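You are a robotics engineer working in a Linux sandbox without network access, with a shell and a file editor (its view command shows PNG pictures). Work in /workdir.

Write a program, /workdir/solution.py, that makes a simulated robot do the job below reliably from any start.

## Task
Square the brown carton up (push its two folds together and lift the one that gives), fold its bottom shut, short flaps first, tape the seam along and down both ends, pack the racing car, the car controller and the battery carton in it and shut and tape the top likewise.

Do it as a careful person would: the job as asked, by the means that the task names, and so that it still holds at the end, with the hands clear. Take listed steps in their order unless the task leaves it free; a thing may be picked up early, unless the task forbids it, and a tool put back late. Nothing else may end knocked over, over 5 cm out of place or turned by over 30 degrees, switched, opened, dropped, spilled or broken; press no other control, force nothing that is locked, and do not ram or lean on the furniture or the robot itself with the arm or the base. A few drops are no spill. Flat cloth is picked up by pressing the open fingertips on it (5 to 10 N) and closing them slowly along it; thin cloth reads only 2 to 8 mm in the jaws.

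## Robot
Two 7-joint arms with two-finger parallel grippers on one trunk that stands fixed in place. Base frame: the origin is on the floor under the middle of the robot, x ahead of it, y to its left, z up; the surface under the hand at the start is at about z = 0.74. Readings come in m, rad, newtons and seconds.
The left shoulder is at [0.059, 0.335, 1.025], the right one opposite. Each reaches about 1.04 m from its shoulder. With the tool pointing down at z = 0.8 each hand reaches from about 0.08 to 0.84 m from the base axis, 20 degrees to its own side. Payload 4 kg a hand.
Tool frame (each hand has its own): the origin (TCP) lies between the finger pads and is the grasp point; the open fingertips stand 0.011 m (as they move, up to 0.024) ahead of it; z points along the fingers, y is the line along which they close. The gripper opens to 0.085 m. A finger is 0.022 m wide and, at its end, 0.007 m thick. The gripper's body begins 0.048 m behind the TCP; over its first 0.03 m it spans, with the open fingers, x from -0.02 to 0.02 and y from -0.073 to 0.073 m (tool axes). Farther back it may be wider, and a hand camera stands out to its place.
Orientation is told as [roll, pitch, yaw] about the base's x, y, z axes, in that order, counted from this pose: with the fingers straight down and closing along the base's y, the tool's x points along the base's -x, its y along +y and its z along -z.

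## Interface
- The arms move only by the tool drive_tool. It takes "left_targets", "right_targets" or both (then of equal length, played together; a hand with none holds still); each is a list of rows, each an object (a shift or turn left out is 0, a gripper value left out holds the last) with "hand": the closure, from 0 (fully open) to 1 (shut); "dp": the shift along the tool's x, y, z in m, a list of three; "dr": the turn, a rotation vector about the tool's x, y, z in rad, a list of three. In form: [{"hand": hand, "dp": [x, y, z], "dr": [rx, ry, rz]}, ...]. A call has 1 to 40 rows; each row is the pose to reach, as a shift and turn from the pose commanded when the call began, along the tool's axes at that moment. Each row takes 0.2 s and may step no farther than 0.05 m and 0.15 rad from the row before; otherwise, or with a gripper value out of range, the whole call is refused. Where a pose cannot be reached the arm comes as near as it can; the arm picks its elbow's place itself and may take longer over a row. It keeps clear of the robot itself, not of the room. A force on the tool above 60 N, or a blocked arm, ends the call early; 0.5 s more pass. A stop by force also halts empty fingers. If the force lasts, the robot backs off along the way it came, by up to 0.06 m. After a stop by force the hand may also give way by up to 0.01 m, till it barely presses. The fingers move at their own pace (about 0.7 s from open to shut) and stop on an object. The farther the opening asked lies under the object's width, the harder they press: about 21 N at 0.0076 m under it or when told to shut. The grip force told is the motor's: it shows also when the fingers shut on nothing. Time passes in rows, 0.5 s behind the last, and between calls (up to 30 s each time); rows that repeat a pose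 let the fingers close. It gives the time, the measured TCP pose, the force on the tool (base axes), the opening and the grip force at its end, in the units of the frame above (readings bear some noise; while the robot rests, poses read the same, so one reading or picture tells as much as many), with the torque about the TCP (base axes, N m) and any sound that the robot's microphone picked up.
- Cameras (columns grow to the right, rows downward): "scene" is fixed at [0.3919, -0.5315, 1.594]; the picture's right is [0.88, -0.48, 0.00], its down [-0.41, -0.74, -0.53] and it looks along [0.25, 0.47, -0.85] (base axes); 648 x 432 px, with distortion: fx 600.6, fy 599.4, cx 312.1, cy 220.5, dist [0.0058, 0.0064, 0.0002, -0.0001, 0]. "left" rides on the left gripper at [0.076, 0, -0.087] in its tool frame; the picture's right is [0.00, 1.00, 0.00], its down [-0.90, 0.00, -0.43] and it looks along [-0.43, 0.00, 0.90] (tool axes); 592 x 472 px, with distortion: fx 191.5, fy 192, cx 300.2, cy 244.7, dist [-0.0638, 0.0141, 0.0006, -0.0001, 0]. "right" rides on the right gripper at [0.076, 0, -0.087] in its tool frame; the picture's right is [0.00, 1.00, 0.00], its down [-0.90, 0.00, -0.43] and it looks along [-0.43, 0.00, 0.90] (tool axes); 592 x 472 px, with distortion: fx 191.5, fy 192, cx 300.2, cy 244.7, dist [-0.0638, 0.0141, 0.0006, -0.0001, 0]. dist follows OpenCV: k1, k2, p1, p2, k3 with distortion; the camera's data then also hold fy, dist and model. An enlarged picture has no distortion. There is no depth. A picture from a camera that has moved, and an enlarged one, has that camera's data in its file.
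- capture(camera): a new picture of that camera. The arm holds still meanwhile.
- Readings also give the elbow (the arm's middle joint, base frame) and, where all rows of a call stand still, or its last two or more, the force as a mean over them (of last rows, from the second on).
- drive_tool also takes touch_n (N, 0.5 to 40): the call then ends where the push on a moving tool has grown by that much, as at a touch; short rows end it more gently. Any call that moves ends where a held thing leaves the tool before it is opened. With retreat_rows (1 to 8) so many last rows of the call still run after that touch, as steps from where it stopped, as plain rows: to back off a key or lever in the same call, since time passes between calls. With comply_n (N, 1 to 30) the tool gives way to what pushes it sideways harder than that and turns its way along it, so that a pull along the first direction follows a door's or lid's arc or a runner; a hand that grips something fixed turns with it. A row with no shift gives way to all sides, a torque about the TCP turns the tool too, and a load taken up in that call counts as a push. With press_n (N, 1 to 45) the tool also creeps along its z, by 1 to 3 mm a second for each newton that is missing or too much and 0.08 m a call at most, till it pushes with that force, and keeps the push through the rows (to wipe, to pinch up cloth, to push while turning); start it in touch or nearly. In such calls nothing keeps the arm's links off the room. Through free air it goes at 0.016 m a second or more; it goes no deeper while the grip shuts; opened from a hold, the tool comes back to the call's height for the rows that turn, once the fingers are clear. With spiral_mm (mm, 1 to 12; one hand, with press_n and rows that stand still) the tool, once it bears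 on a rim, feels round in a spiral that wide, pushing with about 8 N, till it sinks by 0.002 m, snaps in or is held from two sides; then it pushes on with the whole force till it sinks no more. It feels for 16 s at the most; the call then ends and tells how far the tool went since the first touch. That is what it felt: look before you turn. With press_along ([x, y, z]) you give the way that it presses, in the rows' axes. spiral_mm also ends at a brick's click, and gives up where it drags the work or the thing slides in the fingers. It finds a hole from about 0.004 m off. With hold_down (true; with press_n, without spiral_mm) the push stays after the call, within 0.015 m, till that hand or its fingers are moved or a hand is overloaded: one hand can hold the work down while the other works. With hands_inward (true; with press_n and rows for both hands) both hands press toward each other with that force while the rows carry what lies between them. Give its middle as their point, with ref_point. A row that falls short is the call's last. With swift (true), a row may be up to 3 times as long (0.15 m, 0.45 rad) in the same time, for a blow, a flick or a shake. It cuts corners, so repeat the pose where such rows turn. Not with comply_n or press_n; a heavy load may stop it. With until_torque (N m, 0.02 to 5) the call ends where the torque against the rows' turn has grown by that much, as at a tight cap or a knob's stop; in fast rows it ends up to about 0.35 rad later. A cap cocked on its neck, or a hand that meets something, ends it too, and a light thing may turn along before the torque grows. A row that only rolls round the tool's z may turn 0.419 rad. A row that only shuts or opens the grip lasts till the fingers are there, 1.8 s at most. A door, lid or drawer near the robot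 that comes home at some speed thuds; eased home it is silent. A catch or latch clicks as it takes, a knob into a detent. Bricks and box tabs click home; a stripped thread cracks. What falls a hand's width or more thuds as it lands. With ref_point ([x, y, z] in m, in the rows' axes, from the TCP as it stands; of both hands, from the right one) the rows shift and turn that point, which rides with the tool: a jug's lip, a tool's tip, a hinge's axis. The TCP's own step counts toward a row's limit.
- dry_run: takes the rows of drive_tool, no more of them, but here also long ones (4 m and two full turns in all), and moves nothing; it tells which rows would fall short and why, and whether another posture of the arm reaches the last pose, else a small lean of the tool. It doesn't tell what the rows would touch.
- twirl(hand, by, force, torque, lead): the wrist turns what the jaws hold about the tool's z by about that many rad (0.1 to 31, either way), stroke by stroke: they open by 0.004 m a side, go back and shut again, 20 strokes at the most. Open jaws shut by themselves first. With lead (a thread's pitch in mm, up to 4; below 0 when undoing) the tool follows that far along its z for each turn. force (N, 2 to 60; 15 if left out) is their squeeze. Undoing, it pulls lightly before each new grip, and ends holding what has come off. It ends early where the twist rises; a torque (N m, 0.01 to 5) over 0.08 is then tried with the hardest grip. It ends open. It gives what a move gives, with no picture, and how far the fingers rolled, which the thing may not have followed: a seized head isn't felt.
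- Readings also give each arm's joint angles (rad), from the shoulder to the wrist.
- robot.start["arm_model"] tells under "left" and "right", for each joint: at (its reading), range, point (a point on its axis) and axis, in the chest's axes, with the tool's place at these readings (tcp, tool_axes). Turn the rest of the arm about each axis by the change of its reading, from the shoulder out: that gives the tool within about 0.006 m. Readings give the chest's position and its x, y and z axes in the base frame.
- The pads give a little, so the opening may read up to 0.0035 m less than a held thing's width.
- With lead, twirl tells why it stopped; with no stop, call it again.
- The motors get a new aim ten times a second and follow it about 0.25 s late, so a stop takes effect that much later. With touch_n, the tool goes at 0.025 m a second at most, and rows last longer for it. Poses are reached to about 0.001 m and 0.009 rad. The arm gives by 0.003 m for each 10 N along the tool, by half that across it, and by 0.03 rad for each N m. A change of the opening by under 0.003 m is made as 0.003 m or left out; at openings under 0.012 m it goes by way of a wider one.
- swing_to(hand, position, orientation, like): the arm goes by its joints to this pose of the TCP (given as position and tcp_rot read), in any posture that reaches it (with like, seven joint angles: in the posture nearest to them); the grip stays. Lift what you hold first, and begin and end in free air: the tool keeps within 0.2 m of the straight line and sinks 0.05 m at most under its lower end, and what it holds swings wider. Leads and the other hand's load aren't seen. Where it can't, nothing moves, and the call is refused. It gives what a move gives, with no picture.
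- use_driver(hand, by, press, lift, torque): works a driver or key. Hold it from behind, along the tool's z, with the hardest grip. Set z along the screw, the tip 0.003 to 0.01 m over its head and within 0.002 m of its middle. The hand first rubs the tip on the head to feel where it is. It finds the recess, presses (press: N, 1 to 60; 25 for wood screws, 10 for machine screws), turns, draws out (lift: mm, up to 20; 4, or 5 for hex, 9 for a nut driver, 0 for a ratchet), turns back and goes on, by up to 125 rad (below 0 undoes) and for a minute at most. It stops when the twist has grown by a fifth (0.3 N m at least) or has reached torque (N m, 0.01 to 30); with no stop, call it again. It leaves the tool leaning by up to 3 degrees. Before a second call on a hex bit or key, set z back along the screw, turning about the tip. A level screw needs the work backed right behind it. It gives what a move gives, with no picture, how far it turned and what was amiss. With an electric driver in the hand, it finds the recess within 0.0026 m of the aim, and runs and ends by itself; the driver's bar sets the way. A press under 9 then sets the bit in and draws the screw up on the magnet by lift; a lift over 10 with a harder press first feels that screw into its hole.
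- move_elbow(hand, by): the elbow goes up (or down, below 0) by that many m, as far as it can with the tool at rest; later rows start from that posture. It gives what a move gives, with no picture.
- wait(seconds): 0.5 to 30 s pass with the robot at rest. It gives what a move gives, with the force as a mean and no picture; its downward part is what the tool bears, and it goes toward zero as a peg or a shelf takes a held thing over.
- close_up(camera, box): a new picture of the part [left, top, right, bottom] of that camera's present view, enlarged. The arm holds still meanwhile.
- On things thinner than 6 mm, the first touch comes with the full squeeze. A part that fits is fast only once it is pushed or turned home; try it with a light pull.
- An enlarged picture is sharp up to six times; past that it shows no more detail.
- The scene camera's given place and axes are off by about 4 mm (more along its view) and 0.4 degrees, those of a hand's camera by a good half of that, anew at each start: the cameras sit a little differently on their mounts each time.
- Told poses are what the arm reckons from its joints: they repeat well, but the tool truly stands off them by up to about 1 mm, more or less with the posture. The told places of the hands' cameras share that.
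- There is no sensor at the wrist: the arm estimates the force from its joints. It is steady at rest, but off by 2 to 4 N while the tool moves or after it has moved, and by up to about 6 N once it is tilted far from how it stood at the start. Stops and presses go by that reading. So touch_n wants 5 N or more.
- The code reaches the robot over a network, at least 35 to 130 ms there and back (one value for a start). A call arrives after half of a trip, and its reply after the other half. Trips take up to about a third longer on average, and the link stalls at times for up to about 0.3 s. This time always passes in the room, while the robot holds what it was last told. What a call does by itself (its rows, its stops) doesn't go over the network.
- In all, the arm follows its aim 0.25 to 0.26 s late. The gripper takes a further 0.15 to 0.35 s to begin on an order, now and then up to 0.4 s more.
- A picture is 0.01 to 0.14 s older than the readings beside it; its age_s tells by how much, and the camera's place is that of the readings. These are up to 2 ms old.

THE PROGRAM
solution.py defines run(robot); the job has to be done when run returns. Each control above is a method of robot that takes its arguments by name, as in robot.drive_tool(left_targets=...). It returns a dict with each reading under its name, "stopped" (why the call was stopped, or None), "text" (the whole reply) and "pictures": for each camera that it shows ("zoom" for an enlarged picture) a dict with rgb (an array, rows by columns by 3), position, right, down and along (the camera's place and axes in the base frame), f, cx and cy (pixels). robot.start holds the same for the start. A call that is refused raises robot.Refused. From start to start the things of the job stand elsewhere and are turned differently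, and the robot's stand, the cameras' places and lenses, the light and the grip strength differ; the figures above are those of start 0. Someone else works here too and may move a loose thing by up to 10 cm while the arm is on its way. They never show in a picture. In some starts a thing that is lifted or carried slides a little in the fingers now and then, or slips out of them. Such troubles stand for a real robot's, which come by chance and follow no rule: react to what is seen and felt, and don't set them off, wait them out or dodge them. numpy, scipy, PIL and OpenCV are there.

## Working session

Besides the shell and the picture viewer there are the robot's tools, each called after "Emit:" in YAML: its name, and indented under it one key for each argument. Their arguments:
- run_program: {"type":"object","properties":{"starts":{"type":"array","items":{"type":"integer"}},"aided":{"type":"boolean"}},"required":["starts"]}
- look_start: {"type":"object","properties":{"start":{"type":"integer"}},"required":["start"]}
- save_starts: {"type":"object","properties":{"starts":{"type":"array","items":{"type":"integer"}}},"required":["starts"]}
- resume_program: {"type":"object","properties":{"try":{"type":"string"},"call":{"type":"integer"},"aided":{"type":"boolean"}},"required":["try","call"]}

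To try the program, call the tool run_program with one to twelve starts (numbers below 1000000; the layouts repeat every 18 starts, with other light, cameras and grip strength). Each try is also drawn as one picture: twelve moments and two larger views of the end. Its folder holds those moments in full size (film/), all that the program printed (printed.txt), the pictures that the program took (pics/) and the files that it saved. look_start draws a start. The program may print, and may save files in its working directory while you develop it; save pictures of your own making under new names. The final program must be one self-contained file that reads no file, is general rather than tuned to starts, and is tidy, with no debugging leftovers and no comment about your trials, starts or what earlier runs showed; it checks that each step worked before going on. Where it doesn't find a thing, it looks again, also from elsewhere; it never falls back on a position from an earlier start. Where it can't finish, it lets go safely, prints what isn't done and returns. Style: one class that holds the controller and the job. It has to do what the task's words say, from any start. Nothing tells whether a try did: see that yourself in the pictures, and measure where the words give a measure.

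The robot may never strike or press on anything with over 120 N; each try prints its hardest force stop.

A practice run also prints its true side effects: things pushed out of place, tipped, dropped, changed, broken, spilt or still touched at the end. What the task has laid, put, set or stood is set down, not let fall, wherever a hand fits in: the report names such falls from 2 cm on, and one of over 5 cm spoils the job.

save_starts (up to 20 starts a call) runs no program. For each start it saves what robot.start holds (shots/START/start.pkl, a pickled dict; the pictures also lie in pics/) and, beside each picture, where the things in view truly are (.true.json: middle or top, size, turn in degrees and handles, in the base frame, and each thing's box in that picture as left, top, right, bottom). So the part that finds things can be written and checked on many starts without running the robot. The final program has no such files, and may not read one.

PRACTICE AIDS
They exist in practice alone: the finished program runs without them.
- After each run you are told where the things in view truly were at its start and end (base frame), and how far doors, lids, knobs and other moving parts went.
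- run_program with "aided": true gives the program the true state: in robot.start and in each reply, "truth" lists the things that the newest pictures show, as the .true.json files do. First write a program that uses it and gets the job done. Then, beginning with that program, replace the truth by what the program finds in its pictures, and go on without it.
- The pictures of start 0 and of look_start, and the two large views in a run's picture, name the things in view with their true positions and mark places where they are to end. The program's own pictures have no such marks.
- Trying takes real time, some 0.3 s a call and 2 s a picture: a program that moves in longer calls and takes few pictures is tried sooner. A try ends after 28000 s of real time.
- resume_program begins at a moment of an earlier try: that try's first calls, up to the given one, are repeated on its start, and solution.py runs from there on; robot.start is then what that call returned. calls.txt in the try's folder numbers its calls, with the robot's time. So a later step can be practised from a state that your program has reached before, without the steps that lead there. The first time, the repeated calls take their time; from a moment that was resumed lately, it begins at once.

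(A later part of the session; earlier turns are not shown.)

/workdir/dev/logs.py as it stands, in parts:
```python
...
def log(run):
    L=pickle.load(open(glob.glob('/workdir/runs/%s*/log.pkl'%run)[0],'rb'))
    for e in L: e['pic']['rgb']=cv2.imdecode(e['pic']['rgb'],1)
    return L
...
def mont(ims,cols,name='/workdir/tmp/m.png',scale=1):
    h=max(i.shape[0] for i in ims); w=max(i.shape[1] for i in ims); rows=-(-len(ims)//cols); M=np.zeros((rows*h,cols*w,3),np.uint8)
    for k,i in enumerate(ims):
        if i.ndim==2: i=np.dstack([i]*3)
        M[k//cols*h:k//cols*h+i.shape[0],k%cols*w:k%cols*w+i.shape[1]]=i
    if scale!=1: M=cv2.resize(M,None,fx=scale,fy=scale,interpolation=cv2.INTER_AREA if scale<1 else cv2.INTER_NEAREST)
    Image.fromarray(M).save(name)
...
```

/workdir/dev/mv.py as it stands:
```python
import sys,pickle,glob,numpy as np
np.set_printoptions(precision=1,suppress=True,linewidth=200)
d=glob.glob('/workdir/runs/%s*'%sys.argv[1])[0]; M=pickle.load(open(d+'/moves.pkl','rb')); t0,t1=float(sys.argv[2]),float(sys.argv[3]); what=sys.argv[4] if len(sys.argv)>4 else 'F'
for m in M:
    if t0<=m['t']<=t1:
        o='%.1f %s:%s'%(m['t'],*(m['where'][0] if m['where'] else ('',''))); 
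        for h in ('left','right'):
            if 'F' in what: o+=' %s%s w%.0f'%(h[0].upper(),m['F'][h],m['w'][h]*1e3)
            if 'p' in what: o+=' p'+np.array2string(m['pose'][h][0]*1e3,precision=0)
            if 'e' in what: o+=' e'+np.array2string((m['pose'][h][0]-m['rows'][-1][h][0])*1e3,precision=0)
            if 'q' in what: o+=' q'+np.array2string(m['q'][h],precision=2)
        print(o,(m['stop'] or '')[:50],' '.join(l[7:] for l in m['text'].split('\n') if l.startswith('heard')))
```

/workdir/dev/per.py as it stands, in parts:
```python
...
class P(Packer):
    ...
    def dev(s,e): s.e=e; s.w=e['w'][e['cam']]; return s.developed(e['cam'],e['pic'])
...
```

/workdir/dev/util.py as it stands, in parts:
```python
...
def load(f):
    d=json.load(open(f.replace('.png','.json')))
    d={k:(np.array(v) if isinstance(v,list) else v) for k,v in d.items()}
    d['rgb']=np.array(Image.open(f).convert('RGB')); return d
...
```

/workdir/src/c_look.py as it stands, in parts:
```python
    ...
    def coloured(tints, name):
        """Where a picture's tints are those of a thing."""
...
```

Emit:
run_program:
  starts: [0,2,3,13]
  aided: true

```text
start 0: the program ran to its end; ended at 327 s after 163 calls; force stops 0; side effects: none; picture: runs/058_start0/film.png
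truly, at the start (base frame, m): racing car middle [0.758, 0.018, 0.758], turned 94.0 degrees; brown carton inside top [0.597, -0.063, 0.828], turned -178.0 degrees; car controller middle [0.68, 0.145, 0.756], turned -96.0 degrees; battery carton middle [0.83, 0.157, 0.766], turned -42.0 degrees; brown carton back top flap middle [0.431, -0.205, 0.752], turned to 0.0 degrees (shut 90.0, open 0.0); brown carton back wall middle [0.428, -0.112, 0.752], turned to 178.0 degrees (shut 90.0, open 0.0); brown carton front top flap middle [0.601, -0.201, 0.742], turned to 0.0 degrees (shut 90.0, open 0.0); brown carton left top flap middle [0.636, -0.196, 0.749], turned to 0.0 degrees (shut 90.0, open 0.0); brown carton left wall middle [0.633, -0.106, 0.749], turned to 2.0 degrees (shut 90.0, open 0.0); brown carton back bottom flap middle [0.426, -0.018, 0.752], turned to 0.0 degrees (shut 90.0, open 0.0); brown carton front bottom flap middle [0.596, -0.013, 0.742], turned to 0.0 degrees (shut 90.0, open 0.0); brown carton left bottom flap middle [0.631, -0.016, 0.749], turned to 0.0 degrees (shut 90.0, open 0.0); spoiler middle [0.665, 0.305, 0.771], turned -90.0 degrees; lamp bar middle [0.62, 0.378, 0.76], turned -90.0 degrees; red tape gun middle [0.679, -0.491, 0.769], turned 10.0 degrees
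truly, at the end (base frame, m): brown carton middle [0.454, -0.066, 0.876], turned -159.0 degrees; racing car middle [0.377, 0.4, 0.758], turned 0.0 degrees; brown carton inside top [0.485, -0.147, 0.921], turned -159.0 degrees; car controller middle [0.377, 0.49, 0.756], turned -180.0 degrees; battery carton middle [0.378, 0.31, 0.766], turned -179.0 degrees; brown carton back bottom flap middle [0.501, -0.197, 0.954], turned to 52.3 degrees (shut 90.0, open 0.0); brown carton back wall middle [0.513, -0.229, 0.876], turned to 90.9 degrees (shut 90.0, open 0.0); brown carton right bottom flap middle [0.41, -0.176, 0.925], turned to 88.1 degrees (shut 90.0, open 0.0); brown carton front bottom flap middle [0.466, -0.098, 0.954], turned to 52.3 degrees (shut 90.0, open 0.0); brown carton right wall middle [0.37, -0.191, 0.876], turned to 89.1 degrees (shut 90.0, open 0.0); brown carton back top flap middle [0.513, -0.228, 0.783], turned to 1.1 degrees (shut 90.0, open 0.0); red tape gun middle [0.683, -0.492, 0.769], turned 11.0 degrees; brown carton left bottom flap middle [0.557, -0.119, 0.925], turned to 88.1 degrees (shut 90.0, open 0.0); spoiler middle [0.665, 0.305, 0.771], turned -90.0 degrees; brown carton front top flap middle [0.454, -0.067, 0.783], turned to 1.6 degrees (shut 90.0, open 0.0); lamp bar middle [0.62, 0.378, 0.76], turned -90.0 degrees
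truly, parts that move: brown carton back top flap turns from 90 (shut) to 0 (open) degrees: 0 at the start, -1.7 to 3 on the way, 1.1 at the end; brown carton back wall turns from 90 (shut) to 0 (open) degrees: 178 at the start, 46.2 to 178 on the way, 90.9 at the end; brown carton front top flap turns from 90 (shut) to 0 (open) degrees: 0 at the start, -0.6 to 5.2 on the way, 1.6 at the end; brown carton left top flap turns from 90 (shut) to 0 (open) degrees: 0 at the start, 0 to 0 on the way, 0 at the end; brown carton left wall turns from 90 (shut) to 0 (open) degrees: 2 at the start, 2 to 133.8 on the way, 89.1 at the end; brown carton back bottom flap turns from 90 (shut) to 0 (open) degrees: 0 at the start, -1.5 to 90.3 on the way, 52.3 at the end; brown carton front bottom flap turns from 90 (shut) to 0 (open) degrees: 0 at the start, -1.5 to 90.3 on the way, 52.3 at the end; brown carton left bottom flap turns from 90 (shut) to 0 (open) degrees: 0 at the start, 0 to 90.5 on the way, 88.1 at the end
t278 Trouble: the tape gun does not show in the hand
t294 Trouble: the tape gun does not show in the hand
t311 Trouble: the tape gun does not show in the hand
Not done: tape its bottom, turn it over, pack the goods, fold its top, tape its top
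t327

start 2: the program ran to its end; ended at 155 s after 90 calls; force stops 0; side effects: none; picture: runs/058_start2/film.png
truly, at the start (base frame, m): racing car middle [0.537, 0.05, 0.758], turned -73.0 degrees; brown carton inside top [0.585, -0.181, 0.828], turned -99.0 degrees; car controller middle [0.688, 0.058, 0.756], turned -138.0 degrees; battery carton middle [0.421, -0.045, 0.766], turned -109.0 degrees; spoiler middle [0.615, 0.205, 0.771], turned -90.0 degrees; brown carton back bottom flap middle [0.511, -0.341, 0.752], turned to 0.0 degrees (shut 90.0, open 0.0); brown carton back wall middle [0.604, -0.355, 0.752], turned to 178.0 degrees (shut 90.0, open 0.0); lamp bar middle [0.57, 0.278, 0.76], turned -90.0 degrees; red tape gun middle [0.578, -0.612, 0.769], turned 36.0 degrees; brown carton left bottom flap middle [0.546, -0.139, 0.749], turned to 0.0 degrees (shut 90.0, open 0.0); brown carton back top flap middle [0.696, -0.369, 0.752], turned to 0.0 degrees (shut 90.0, open 0.0); aerial tube middle [0.65, 0.335, 0.818], turned -90.0 degrees; bumper middle [0.57, 0.342, 0.762], turned -90.0 degrees; brown carton left wall middle [0.635, -0.153, 0.749], turned to 2.0 degrees (shut 90.0, open 0.0); truck body middle [0.743, 0.285, 0.784], turned -90.0 degrees; brown carton front bottom flap middle [0.537, -0.173, 0.742], turned to 0.0 degrees (shut 90.0, open 0.0)
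truly, at the end (base frame, m): brown carton middle [0.629, -0.187, 0.742], turned -99.0 degrees; racing car middle [0.374, 0.4, 0.758], turned -180.0 degrees; brown carton inside top [0.585, -0.181, 0.828], turned -99.0 degrees; car controller middle [0.373, 0.268, 0.756], turned 180.0 degrees; red tape gun middle [0.578, -0.612, 0.769], turned 36.0 degrees; brown carton back bottom flap middle [0.511, -0.341, 0.752], turned to 0.0 degrees (shut 90.0, open 0.0); lamp bar middle [0.57, 0.278, 0.76], turned -90.0 degrees; spoiler middle [0.615, 0.205, 0.771], turned -90.0 degrees; brown carton back wall middle [0.604, -0.355, 0.752], turned to 178.0 degrees (shut 90.0, open 0.0); bumper middle [0.57, 0.342, 0.762], turned -90.0 degrees; aerial tube middle [0.65, 0.335, 0.818], turned -90.0 degrees; bumper middle [0.57, 0.392, 0.762], turned -90.0 degrees; brown carton back top flap middle [0.696, -0.369, 0.752], turned to 0.0 degrees (shut 90.0, open 0.0)
truly, parts that move: brown carton back bottom flap turns from 90 (shut) to 0 (open) degrees: 0 at the start, 0 to 0 on the way, 0 at the end; brown carton back wall turns from 90 (shut) to 0 (open) degrees: 178 at the start, 178 to 178 on the way, 178 at the end; brown carton left bottom flap turns from 90 (shut) to 0 (open) degrees: 0 at the start, 0 to 0 on the way, 0 at the end; brown carton back top flap turns from 90 (shut) to 0 (open) degrees: 0 at the start, 0 to 0 on the way, 0 at the end; brown carton left wall turns from 90 (shut) to 0 (open) degrees: 2 at the start, 2 to 2 on the way, 2 at the end; brown carton front bottom flap turns from 90 (shut) to 0 (open) degrees: 0 at the start, 0 to 0 on the way, 0 at the end; brown carton front top flap turns from 90 (shut) to 0 (open) degrees: 0 at the start, 0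 to 0 on the way, 0 at the end; brown carton left top flap turns from 90 (shut) to 0 (open) degrees: 0 at the start, 0 to 0 on the way, 0 at the end
t36 Trouble: a move ended early: the battery carton slipped out of the fingers
t83 Trouble: a move ended early: the racing car slipped out of the fingers
t141 Trouble: a move ended early: the car controller slipped out of the fingers
Not done: clear the work place, square the carton up, stand it on end, fold its bottom, tape its bottom, turn it over, pack the goods, fold its top, tape its top
t155

start 3: the program ran to its end; ended at 359 s after 200 calls; force stops 0; side effects: none; picture: runs/058_start3/film.png
truly, at the start (base frame, m): brown carton middle [0.578, -0.166, 0.742], turned -74.0 degrees; racing car middle [0.471, 0.037, 0.758], turned 15.0 degrees; brown carton inside top [0.535, -0.178, 0.828], turned -74.0 degrees; car controller middle [0.657, 0.078, 0.756], turned 9.0 degrees; battery carton middle [0.759, 0.078, 0.766], turned -78.0 degrees; spoiler middle [0.615, 0.205, 0.771], turned -90.0 degrees; brown carton left bottom flap middle [0.482, -0.157, 0.749], turned to 0.0 degrees (shut 90.0, open 0.0); brown carton front bottom flap middle [0.488, -0.191, 0.742], turned to 0.0 degrees (shut 90.0, open 0.0); lamp bar middle [0.57, 0.278, 0.76], turned -90.0 degrees; brown carton left wall middle [0.569, -0.132, 0.749], turned to 2.0 degrees (shut 90.0, open 0.0); brown carton back bottom flap middle [0.535, -0.355, 0.752], turned to 0.0 degrees (shut 90.0, open 0.0); bumper middle [0.57, 0.342, 0.762], turned -90.0 degrees; aerial tube middle [0.65, 0.335, 0.818], turned -90.0 degrees; brown carton right bottom flap middle [0.548, -0.388, 0.745], turned to -0.0 degrees (shut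 90.0, open 0.0); brown carton back wall middle [0.625, -0.329, 0.752], turned to 178.0 degrees (shut 90.0, open 0.0); bumper middle [0.57, 0.392, 0.762], turned -90.0 degrees
truly, at the end (base frame, m): brown carton middle [0.453, -0.049, 0.876], turned -158.0 degrees; racing car middle [0.377, 0.491, 0.758], turned 0.0 degrees; brown carton inside top [0.485, -0.13, 0.921], turned -158.0 degrees; car controller middle [0.376, 0.401, 0.756], turned 0.0 degrees; battery carton middle [0.376, 0.311, 0.766], turned 180.0 degrees; brown carton back bottom flap middle [0.499, -0.181, 0.953], turned to 52.8 degrees (shut 90.0, open 0.0); brown carton front bottom flap middle [0.465, -0.081, 0.953], turned to 52.8 degrees (shut 90.0, open 0.0); brown carton back wall middle [0.512, -0.212, 0.876], turned to 91.9 degrees (shut 90.0, open 0.0); red tape gun middle [0.548, -0.633, 0.769], turned 25.0 degrees; brown carton right bottom flap middle [0.41, -0.161, 0.924], turned to 88.8 degrees (shut 90.0, open 0.0); lamp bar middle [0.57, 0.278, 0.76], turned -90.0 degrees; spoiler middle [0.615, 0.205, 0.771], turned -90.0 degrees; brown carton right wall middle [0.369, -0.176, 0.876], turned to 88.1 degrees (shut 90.0, open 0.0); bumper middle [0.57, 0.342, 0.762], turned -90.0 degrees; brown carton left bottom flap middle [0.555, -0.1, 0.924], turned to 88.8 degrees (shut 90.0, open 0.0); bumper middle [0.57, 0.392, 0.762], turned -90.0 degrees
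truly, parts that move: brown carton left bottom flap turns from 90 (shut) to 0 (open) degrees: 0 at the start, 0 to 91.3 on the way, 88.8 at the end; brown carton front bottom flap turns from 90 (shut) to 0 (open) degrees: 0 at the start, -1.5 to 90.3 on the way, 52.8 at the end; brown carton left wall turns from 90 (shut) to 0 (open) degrees: 2 at the start, 2 to 134.3 on the way, 87.8 at the end; brown carton back bottom flap turns from 90 (shut) to 0 (open) degrees: 0 at the start, -1.5 to 90.3 on the way, 52.8 at the end; brown carton right bottom flap turns from 90 (shut) to 0 (open) degrees: -0 at the start, -0 to 97 on the way, 88.8 at the end; brown carton back wall turns from 90 (shut) to 0 (open) degrees: 178 at the start, 45.7 to 178 on the way, 91.9 at the end; brown carton right wall turns from 90 (shut) to 0 (open) degrees: 2 at the start, 2 to 134.3 on the way, 88.1 at the end; brown carton back top flap turns from 90 (shut) to 0 (open) degrees: 0 at the start, -4.9 to 0.7 on the way, -0.2 at the end
t46 Trouble: a move ended early: the car controller slipped out of the fingers
t98 Trouble: a thing has not come to rest where it should
t310 Trouble: the tape gun does not show in the hand
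t329 Trouble: the tape gun does not show in the hand
t344 Trouble: the tape gun does not show in the hand
Not done: tape its bottom, turn it over, pack the goods, fold its top, tape its top
t359

start 13: the program ran to its end; ended at 376 s after 190 calls; force stops 0; side effects: none; picture: runs/058_start13/film.png
truly, at the start (base frame, m): brown carton middle [0.652, -0.14, 0.742], turned -82.0 degrees; racing car middle [0.596, 0.073, 0.758], turned 126.0 degrees; brown carton inside top [0.608, -0.146, 0.828], turned -82.0 degrees; car controller middle [0.718, 0.102, 0.756], turned 115.0 degrees; battery carton middle [0.861, 0.111, 0.766], turned 143.0 degrees; brown carton back bottom flap middle [0.584, -0.321, 0.752], turned to 0.0 degrees (shut 90.0, open 0.0); brown carton front bottom flap middle [0.559, -0.153, 0.742], turned to 0.0 degrees (shut 90.0, open 0.0); brown carton left bottom flap middle [0.558, -0.118, 0.749], turned to 0.0 degrees (shut 90.0, open 0.0); brown carton right bottom flap middle [0.593, -0.356, 0.745], turned to -0.0 degrees (shut 90.0, open 0.0); brown carton back wall middle [0.677, -0.308, 0.752], turned to 178.0 degrees (shut 90.0, open 0.0); brown carton left wall middle [0.647, -0.105, 0.749], turned to 2.0 degrees (shut 90.0, open 0.0); brown carton right wall middle [0.682, -0.343, 0.745], turned to 2.0 degrees (shut 90.0, open 0.0); spoiler middle [0.665, 0.255, 0.771], turned -90.0 degrees; lamp bar middle [0.62, 0.328, 0.76], turned -90.0 degrees; brown carton back top flap middle [0.77, -0.294, 0.752], turned to 0.0 degrees (shut 90.0, open 0.0); brown carton left top flap middle [0.736, -0.092, 0.749], turned to 0.0 degrees (shut 90.0, open 0.0)
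truly, at the end (base frame, m): brown carton middle [0.447, -0.069, 0.876], turned -160.0 degrees; racing car middle [0.379, 0.49, 0.758], turned 0.0 degrees; brown carton inside top [0.476, -0.15, 0.921], turned -160.0 degrees; car controller middle [0.378, 0.4, 0.756], turned 0.0 degrees; battery carton middle [0.375, 0.31, 0.766], turned 180.0 degrees; brown carton back bottom flap middle [0.494, -0.2, 0.954], turned to 51.9 degrees (shut 90.0, open 0.0); brown carton back wall middle [0.506, -0.232, 0.876], turned to 90.1 degrees (shut 90.0, open 0.0); brown carton right bottom flap middle [0.402, -0.177, 0.925], turned to 87.4 degrees (shut 90.0, open 0.0); brown carton front bottom flap middle [0.458, -0.101, 0.954], turned to 51.9 degrees (shut 90.0, open 0.0); red tape gun middle [0.597, -0.562, 0.769], turned 30.0 degrees; brown carton right wall middle [0.362, -0.192, 0.876], turned to 89.9 degrees (shut 90.0, open 0.0); brown carton back top flap middle [0.505, -0.231, 0.783], turned to 1.3 degrees (shut 90.0, open 0.0); brown carton left bottom flap middle [0.55, -0.124, 0.925], turned to 87.4 degrees (shut 90.0, open 0.0); brown carton right top flap middle [0.361, -0.192, 0.787], turned to -0.0 degrees (shut 90.0, open 0.0); brown carton left wall middle [0.591, -0.109, 0.876], turned to 89.9 degrees (shut 90.0, open 0.0); bumper middle [0.62, 0.442, 0.762], turned -90.0 degrees
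truly, parts that move: brown carton back bottom flap turns from 90 (shut) to 0 (open) degrees: 0 at the start, 0 to 90.3 on the way, 51.9 at the end; brown carton front bottom flap turns from 90 (shut) to 0 (open) degrees: 0 at the start, -1.5 to 90.3 on the way, 51.9 at the end; brown carton left bottom flap turns from 90 (shut) to 0 (open) degrees: 0 at the start, 0 to 92.1 on the way, 87.4 at the end; brown carton right bottom flap turns from 90 (shut) to 0 (open) degrees: -0 at the start, -0 to 97.3 on the way, 87.4 at the end; brown carton back wall turns from 90 (shut) to 0 (open) degrees: 178 at the start, 46.4 to 178 on the way, 90.1 at the end; brown carton left wall turns from 90 (shut) to 0 (open) degrees: 2 at the start, 2 to 133.6 on the way, 89.9 at the end; brown carton right wall turns from 90 (shut) to 0 (open) degrees: 2 at the start, 2 to 133.6 on the way, 89.9 at the end; brown carton back top flap turns from 90 (shut) to 0 (open) degrees: 0 at the start, -2.5 to 2 on the way, 1.3 at the end
t86 Trouble: a thing has not come to rest where it should
t327 Trouble: the tape gun does not show in the hand
t343 Trouble: the tape gun does not show in the hand
t359 Trouble: the tape gun does not show in the hand
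Not done: tape its bottom, turn it over, pack the goods, fold its top, tape its top
t376
```

```bash
cd /workdir; for s in 2 3 13; do echo == $s; awk '/open_carton/{exit} {print}' runs/058_start$s/dev.txt | cut -c1-130 | grep -v "#3 \|mount\|hover \[" | head -42; done; grep -h "inhand\|gun" runs/058_start*/dev.txt | cut -c1-120 | head -30
```

```text
== 2
t0 STEP clear_goods
t10 see #4 battery carton 0.422 -0.045 71 err [ 1.2  0.3 -0.3] mis 0.8 
t14 hover #5 battery carton False err [ -2.8 -58.7  -1.3]
t18 see #6 battery carton 0.430 0.051 72 err [2.4 0.7 0.1] mis 0.7 
t20 see #7 battery carton 0.430 0.050 72 err [2.  0.4 0.5] mis 1.1 
t24 hover #8 battery carton True err [2.  0.4 0.5]
t29    took L [-0.6 -0.4  2.7] R [ 1.2 -0.9  0.7] w 31.9 0.0 
t36   STOP [('park', 1144)] stopped in row 9 (left hand): the held thing 
t36 TROUBLE a move ended early: the battery carton slipped out of the fingers [('clear_goods', 1183), ('park', 1144)]
t43 STEP clear_goods
t44 see #10 battery carton 0.375 0.325 177 err [ 2.4  3.1 -2.6] mis 1.2 
t48 see #11 battery carton 0.375 0.321 -0 err [ 1.9 -1.  -0.3] mis 0.4 
t50 hover #12 battery carton True err [ 1.9 -1.  -0.3]
t56    took L [-0.8 -2.1  1.7] R [0.4 0.4 0.9] w 31.9 20.0 
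t62    set L [-0.6 -1.1  0. ] R [0.3 0.2 0.4] w 31.9 20.0 
t69 see #13 racing car 0.539 0.051 107 err [ 1.8  1.5 -0.3] mis 1.1 
t74 hover #14 racing car True err [ 1.8  1.5 -0.3]
t81    took L [-2.1  0.6 -0.1] R [ 1.6 -1.3 -0.3] w 54.5 20.0 
t83   STOP [('park', 1143)] stopped in row 1 (left hand): the held thing 
t83 TROUBLE a move ended early: the racing car slipped out of the fingers [('clear_goods', 1183), ('park', 1143)]
t93 STEP clear_goods
t96 see #16 racing car 0.553 0.049 118 err [ 0.9  1.4 -0.7] mis 1.2 
t102 hover #17 racing car True err [ 0.9  1.4 -0.7]
t108    took L [-2.2 -0.6  1.7] R [ 0.9  0.  -0.1] w 54.5 40.0 
t116    set L [-1.6  0.1  2. ] R [ 0.8 -0.8  0.9] w 54.5 40.0 
t122 see #18 car controller 0.689 0.057 42 err [ 1.3 -0.7 -0. ] mis 0.7 
t129 hover #19 car controller True err [ 1.3 -0.7 -0. ]
t134    took L [-0.8 -1.4  1.7] R [ 2.2 -2.  -0.7] w 38.0 40.0 
t140   STOP [('park', 1144)] stopped in row 7 (left hand): the held thing 
t141 TROUBLE a move ended early: the car controller slipped out of the fingers [('clear_goods', 1183), ('park', 1144)]
== 3
t0 STEP clear_goods
t10 see #4 battery carton 0.762 0.077 102 err [ 3.  -0.6  0.2] mis 1.0 
t13 see #5 racing car 0.468 0.035 15 err [-2.5 -2.4 -0.5] mis 1.6 
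t15 hover #6 racing car True err [-2.5 -2.4 -0.5]
t21    took L [ 2.  -1.3 -0.5] R [0.8 1.4 0.6] w 54.4 0.0 
t29    set L [ 0.4 -0.8  0.6] R [0.5 0.7 0.5] w 54.4 0.0 
t35 see #7 car controller 0.657 0.076 9 err [ 0.3 -2.4 -0. ] mis 0.8 
t38 hover #8 car controller True err [ 0.3 -2.4 -0. ]
t43    took L [-0.8 -0.5 -0.6] R [0.5 0.6 0.6] w 38.1 0.0 
t46   STOP [('park', 1143)] stopped in row 5 (left hand): the held thing 
t46 TROUBLE a move ended early: the car controller slipped out of the fingers [('clear_goods', 1183), ('park', 1143)]
t52 STEP clear_goods
t54 see #10 car controller 0.538 0.073 180 err [-3.5 -2.5 -0.1] mis 0.5 
t55 see #11 car controller 0.540 0.073 0 err [-1.6 -1.9  0.3] mis 0.7 
t58 hover #12 car controller True err [-1.6 -1.9  0.3]
t63    took L [-0.4 -1.3  0.9] R [ 0.2  0.6 -0.4] w 38.1 19.8 
t69    set L [ 0.7  0.  -0.1] R [ 0.2  0.4 -0.9] w 38.1 19.8 
t75 see #13 battery carton 0.760 0.077 101 err [ 1.4 -1.  -0.7] mis 1.3 
t82 hover #14 battery carton True err [ 1.4 -1.  -0.7]
t87    took L [ 0.2 -1.3 -0.9] R [ 0.3  0.6 -0.1] w 60.2 19.8 
t98   STOP [('set_down', 1116)] stopped in row 2 (left hand): the force on the tool changed by as much as was asked; the commanded
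t98    set L [-0.7 -0.1 -1.5] R [-1.3 -0.3 -0.7] w 60.2 19.8 
t98 TROUBLE a thing has not come to rest where it should [('clear_goods', 1183), ('park', 1145)]
t99   STOP [('let_go', 1264)] stopped in row 1 (left hand): the force on the tool changed by as much as was asked; the commanded p
t108 STEP clear_goods
t110 see #16 battery carton None err None mis 8.2 
t112 see #17 battery carton None err None mis 8.3 
t113 see #18 battery carton None err None mis 9.3 
t115 see #19 battery carton None err None mis 8.0 
t117 see #20 battery carton 0.372 0.311 -0 err [-3.   2.7 -0.5] mis 1.3 
t119 see #21 battery carton 0.374 0.307 0 err [-1.  -0.7  0.5] mis 0.6 
t122 hover #22 battery carton True err [-1.  -0.7  0.5]
t126    took L [-0.2 -1.7 -1. ] R [ 0.8  0.7 -0.5] w 32.0 40.0 
t131    set L [-0.8 -1.6 -0.7] R [ 0.7  1.  -0.2] w 32.0 40.0 
== 13
t0 STEP clear_goods
t10 see #4 battery carton 0.863 0.111 143 err [ 2.  -0.2 -0.4] mis 1.3 
t11 see #5 battery carton 0.864 0.110 143 err [ 2.7 -0.5  0.1] mis 0.6 
t14 see #6 racing car 0.598 0.071 126 err [ 1.9 -2.2 -0. ] mis 1.0 
t19 hover #7 racing car True err [ 1.9 -2.2 -0. ]
t24    took L [ 1.1 -0.3 -0.4] R [0.3 0.6 0.8] w 54.5 0.0 
t36    set L [ 0.5 -1.   0. ] R [ 0.2 -1.3  1.1] w 54.5 0.0 
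t42 see #8 car controller 0.718 0.101 115 err [ 0.4 -1.   0.4] mis 0.4 
t48 hover #9 car controller True err [ 0.4 -1.   0.4]
t54    took L [ 0.7 -0.5  0.8] R [ 0.  -0.1 -0.3] w 38.0 0.0 
t62    set L [1.8 1.8 1.3] R [1.8 1.3 0.4] w 38.0 0.0 
t69 see #10 battery carton 0.864 0.110 143 err [ 2.5 -0.5 -0.1] mis 0.7 
t72 hover #11 battery carton True err [ 2.5 -0.5 -0.1]
t78    took L [ 0.8 -1.   0.7] R [-0.8  0.7  2.1] w 31.9 0.0 
t86   STOP [('set_down', 1116)] stopped in row 2 (left hand): the force on the tool changed by as much as was asked; the commanded
t86    set L [ 0.5  1.2 -3.6] R [-1.   0.4  0.6] w 31.9 0.0 
t86 TROUBLE a thing has not come to rest where it should [('clear_goods', 1183), ('park', 1145)]
t87   STOP [('let_go', 1264)] stopped in row 2 (left hand): the force on the tool changed by as much as was asked; the commanded p
t97 STEP clear_goods
t99 see #13 battery carton None err None mis 7.9 
t100 see #14 battery carton None err None mis 6.9 
t102 see #15 battery carton None err None mis 9.8 
t105 see #16 battery carton None err None mis 1000.0 
t107 see #17 battery carton 0.368 0.310 -0 err [-1.1 -0.5 -0.2] mis 1.1 
t110 see #18 battery carton 0.370 0.309 180 err [ 0.8 -1.4 -0.3] mis 0.9 
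t113 hover #19 battery carton True err [ 0.8 -1.4 -0.3]
t118    took L [1.9 1.4 0.9] R [-1.3 -0.5  0.7] w 31.9 20.0 
t128    set L [ 1.3 -0.3 -1.1] R [-1.3  1.   0.4] w 31.9 20.0 
t8 see #3 gun 0.680 -0.492 10 err [ 1.4 -0.7  0.2] mis 2.9
t269 see #23 gun 0.678 -0.492 10 err [-1.2 -0.6  0.3] mis 0.7
t272 hover #24 tape gun True err [-1.2 -0.6  0.3]
t278 inhand #25 None mis 2.0 
t278 TROUBLE the tape gun does not show in the hand [('tape', 1229)]
t286 see #27 gun 0.680 -0.491 10 err ? mis 0.6
t289 hover #28 tape gun True err [-0.9 -1.2  0.4]
t294 inhand #29 None mis 3.6 
t294 TROUBLE the tape gun does not show in the hand [('tape', 1229)]
t303 see #31 gun 0.681 -0.492 11 err ? mis 0.7
t306 hover #32 tape gun True err [-1.  -0.6 -0. ]
t311 inhand #33 None mis 3.0 
t311 TROUBLE the tape gun does not show in the hand [('tape', 1229)]
t8 see #3 gun 0.586 -0.563 28 err [-5.  -0.1  0.2] mis 3.3
t318 see #31 gun 0.590 -0.564 28 err [-0.6 -1.4  0.3] mis 0.6
t321 hover #32 tape gun True err [-0.6 -1.4  0.3]
t327 inhand #33 None mis 2.3 
t327 TROUBLE the tape gun does not show in the hand [('tape', 1229)]
t335 see #35 gun 0.592 -0.564 29 err [-1.  -1.3  0.3] mis 0.6
t338 hover #36 tape gun True err [-1.  -1.3  0.3]
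t343 inhand #37 None mis 2.4 
t343 TROUBLE the tape gun does not show in the hand [('tape', 1229)]
t352 see #39 gun 0.594 -0.564 30 err [-0.7 -2.   0.1] mis 0.6
t354 hover #40 tape gun True err [-0.7 -2.   0.1]
t359 inhand #41 None mis 3.1 
t359 TROUBLE the tape gun does not show in the hand [('tape', 1229)]
t7 see #3 gun 0.577 -0.612 36 err [-1.  -0.5  0.4] mis 2.7
t8 see #3 gun 0.544 -0.631 23 err ? mis 4.0
t303 see #32 gun 0.542 -0.634 23 err [-0.8 -1.3 -0.2] mis 0.8
t305 hover #33 tape gun True err [-0.8 -1.3 -0.2]
```

```bash
cd /workdir && python3 dev/mv.py 058_start3 85 104 Fpe | cut -c1-120; python3 dev/mv.py 058_start13 76 92 Fpe | cut -c1-120; python3 - <<'EOF'
import sys; sys.path.insert(0,'/workdir/dev')
from per import *
ims=[]
for r,idx in (('058_start3',(15,16,17)),('058_start13',(12,13,33))):
    L=log(r); s=P(L)
    for i in idx:
        e=L[i]; print(r,i,e['tag'],e['truth'].get('battery carton')); im=e['pic']['rgb'].copy()
        if e['tag']=='inhand':
            pic=s.dev(e); cv2.drawContours(im,cv2.findContours(s.coloured(pic['tints'],'gun').astype(np.uint8),cv2.RETR_LIST,cv2.CHAIN_APPROX_NONE)[0],-1,(0,255,0),1)
        ims.append(im)
mont(ims,3,scale=0.8)
M=pickle.load(open('/workdir/runs/058_start3/moves.pkl','rb'))
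for m in M:
    if m['stop'] and m['t']<100: print(m['text'][:700])
EOF
```

```text
85.0 take:759 L[ 0.3 -1.1 -0.2] w85 p[758.  77. 772.] e[-0.  1. -1.] R[0.5 0.3 0. ] w20 p[ 460. -480. 1080.] e[-0.  0.  
86.8 take:760 L[ 0.2 -1.3 -0.9] w60 p[758.  77. 772.] e[-0.  0. -0.] R[ 0.3  0.6 -0.1] w20 p[ 460. -480. 1080.] e[-0.  0
87.7 park:1142 L[ 0.8 -0.7  2.6] w60 p[759.  76. 806.] e[ 1. -0.  3.] R[ 0.4  0.4 -0.1] w20 p[ 460. -480. 1080.] e[-0.  
95.5 park:1143 L[ 1.6 -0.6  2.3] w60 p[377.  80. 805.] e[2. 1. 3.] R[-0.5 -0.6 -0.4] w20 p[ 460. -480. 1080.] e[-0.  0. 
97.2 park:1144 L[-0.4 -2.7  4.3] w60 p[375. 311. 805.] e[-0. -1.  3.] R[-1.3 -0.3  0. ] w20 p[ 460. -480. 1080.] e[-0. -
98.2 set_down:1116 L[-0.7 -0.1 -1.5] w60 p[375. 312. 805.] e[-0. -1. 33.] R[-1.3 -0.3 -0.7] w20 p[ 460. -480. 1080.] e[-
99.3 let_go:1264 L[-0.5  0.2 -2.2] w60 p[375. 312. 805.] e[ 0.  1. 65.] R[-1.   0.  -0.2] w20 p[ 460. -480. 1080.] e[ 0.
100.6 let_go:1268 L[-0.3 -0.1 -1.9] w80 p[375. 312. 805.] e[ 0. -0.  0.] R[-0.8  0.3 -0.5] w40 p[ 460. -480. 1080.] e[0.
102.0 let_go:1269 L[ 1.4 -0.2 -1.9] w80 p[375. 322. 834.] e[-0. -0.  1.] R[-0.4  0.1 -0.8] w40 p[ 460. -480. 1110.] e[-0
103.9 let_go:1270 L[ 1.4 -1.7 -0.1] w80 p[ 376.  321. 1080.] e[ 1. -1. -0.] R[-0.2 -0.2 -0.3] w40 p[ 460. -480. 1110.] e
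77.5 take:760 L[ 0.8 -1.   0.7] w32 p[860. 112. 777.] e[ 0. -1.  0.] R[-0.8  0.7  2.1] w0 p[ 454. -340. 1064.] e[ 0. -0.
78.5 park:1142 L[ 0.1 -0.3 -2. ] w32 p[860. 112. 807.] e[ 0. -1. -0.] R[-0.9  0.8  2.1] w0 p[ 454. -340. 1064.] e[ 0. -0
83.4 park:1143 L[3.6 0.8 1.9] w32 p[380. 111. 810.] e[1. 1. 3.] R[-0.4  0.3  0. ] w0 p[ 454. -340. 1064.] e[ 0. -0.  0.]
85.0 park:1144 L[ 2.  -1.9  2.2] w32 p[380. 309. 810.] e[ 0. -1.  3.] R[-0.1 -0.2  1.9] w0 p[ 454. -340. 1064.] e[ 0. -0
86.0 set_down:1116 L[ 0.5  1.2 -3.6] w32 p[379. 309. 808.] e[-1. -1. 32.] R[-1.   0.4  0.6] w0 p[ 454. -340. 1064.] e[ 0
87.3 let_go:1264 L[ 1.1  0.7 -0.9] w32 p[380. 310. 806.] e[ 1.  1. 66.] R[-1.5  0.2  0.8] w0 p[ 454. -340. 1064.] e[0. 0
88.7 let_go:1268 L[ 0.7  0.4 -0.9] w52 p[380. 310. 806.] e[0. 0. 0.] R[-1.5  0.2  0.8] w20 p[ 454. -340. 1064.] e[0. 0. 
89.8 let_go:1269 L[-0.1  1.8 -3. ] w52 p[396. 310. 832.] e[-1. -1.  1.] R[ 0.6 -1.  -0.3] w20 p[ 454. -340. 1094.] e[-0.
92.0 let_go:1270 L[ 1.3  0.5 -0.5] w52 p[ 396.  310. 1080.] e[-1. -0.  0.] R[-1.2 -1.2  0.6] w20 p[ 454. -340. 1094.] e[
058_start3 15 trouble {'name': 'battery carton', 'centre': [0.374, 0.308, 0.766], 'size': [0.06, 0.032, 0.053], 'yaw': -180.0, 'tilt': 0, 'foot_top_z': [0.74, 0.793]}
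058_start3 16 battery carton {'name': 'battery carton', 'centre': [0.375, 0.308, 0.766], 'size': [0.06, 0.032, 0.053], 'yaw': -180.0, 'tilt': 0, 'foot_top_z': [0.74, 0.793]}
058_start3 17 battery carton {'name': 'battery carton', 'centre': [0.375, 0.308, 0.766], 'size': [0.06, 0.032, 0.053], 'yaw': -180.0, 'tilt': 0, 'foot_top_z': [0.74, 0.793]}
058_start13 12 trouble {'name': 'battery carton', 'centre': [0.368, 0.309, 0.769], 'size': [0.06, 0.032, 0.053], 'yaw': 0.0, 'tilt': 0, 'foot_top_z': [0.742, 0.796]}
058_start13 13 battery carton {'name': 'battery carton', 'centre': [0.369, 0.31, 0.766], 'size': [0.06, 0.032, 0.053], 'yaw': 0.0, 'tilt': 0, 'foot_top_z': [0.74, 0.793]}
058_start13 33 inhand {'name': 'battery carton', 'centre': [0.375, 0.31, 0.766], 'size': [0.06, 0.032, 0.053], 'yaw': 180.0, 'tilt': 0, 'foot_top_z': [0.74, 0.793]}
t: 45.7
left_position: [0.4877, 0.0755, 0.8371]
left_tcp_rot: [0.0, 0.009, -3.082]
left_wrist_force: [0.4, -0.6, -0.6]
left_moment: [0.05, -0.18, 0.13]
left_grip_width: 0.009
left_grip_force: 2.1
left_joint angles: [0.36, 0.691, -0.284, 1.621, 0.244, 0.857, -0.801]
left_elbow: [0.312, 0.2412, 1.3499]
right_position: [0.4541, -0.34, 1.0632]
right_tcp_rot: [-0.002, -0.002, 3.138]
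right_wrist_force: [0.2, 0.3, -0.1]
right_moment: [-0.08, -0.09, -0.04]
right_grip_width: 0.0
right_grip_force: 32.0
right_joint angles: [-0.258, 0.223, -0.291, 1.559, 0.063, 1.37, -0.04]
right_elbow: [0.147, -0.3589, 1.4362]
left joints allow a turn about the tool's z of: [4.538, -3.316]
chest position: [-0.0, -0.000
t: 98.2
left_position: [0.3749, 0.3119, 0.8052]
left_tcp_rot: [0.003, -0.318, -1.571]
left_wrist_force: [-0.7, -0.1, -1.5]
left_moment: [-0.03, -0.31, 0.0]
left_grip_width: 0.0602
left_grip_force: 39.7
left_joint angles: [-0.396, 0.527, -0.194, 2.243, -0.464, 0.494, -0.923]
left_elbow: [0.2521, 0.416, 1.389]
right_position: [0.4597, -0.4799, 1.0802]
right_tcp_rot: [-0.002, -0.002, 3.138]
right_wrist_force: [-1.3, -0.3, -0.7]
right_moment: [0.12, -0.38, 0.02]
right_grip_width: 0.0198
right_grip_force: 0.0
right_joint angles: [-0.489, 0.286, -0.173, 1.414, 0.049, 1.447, 0.312]
right_elbow: [0.162, -0.39, 1.4291]
left joints allow a turn about the tool's z of: [5.76, -2.793]
chest position: [-0
t: 99.3
left_position: [0.375, 0.3125, 0.8051]
left_tcp_rot: [0.003, -0.318, -1.571]
left_wrist_force: [-0.5, 0.2, -2.2]
left_moment: [-0.02, -0.25, 0.01]
left_grip_width: 0.0602
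left_grip_force: 40.0
left_joint angles: [-0.394, 0.527, -0.19, 2.243, -0.464, 0.496, -0.922]
left_elbow: [0.2521, 0.416, 1.389]
right_position: [0.4597, -0.4799, 1.0801]
right_tcp_rot: [-0.002, -0.002, 3.138]
right_wrist_force: [-1.0, 0.0, -0.2]
right_moment: [0.05, -0.35, 0.03]
right_grip_width: 0.0198
right_grip_force: 0.2
right_joint angles: [-0.489, 0.286, -0.173, 1.414, 0.049, 1.447, 0.312]
right_elbow: [0.162, -0.39, 1.4291]
left joints allow a turn about the tool's z of: [5.76, -2.793]
chest position: [-0.0,
```

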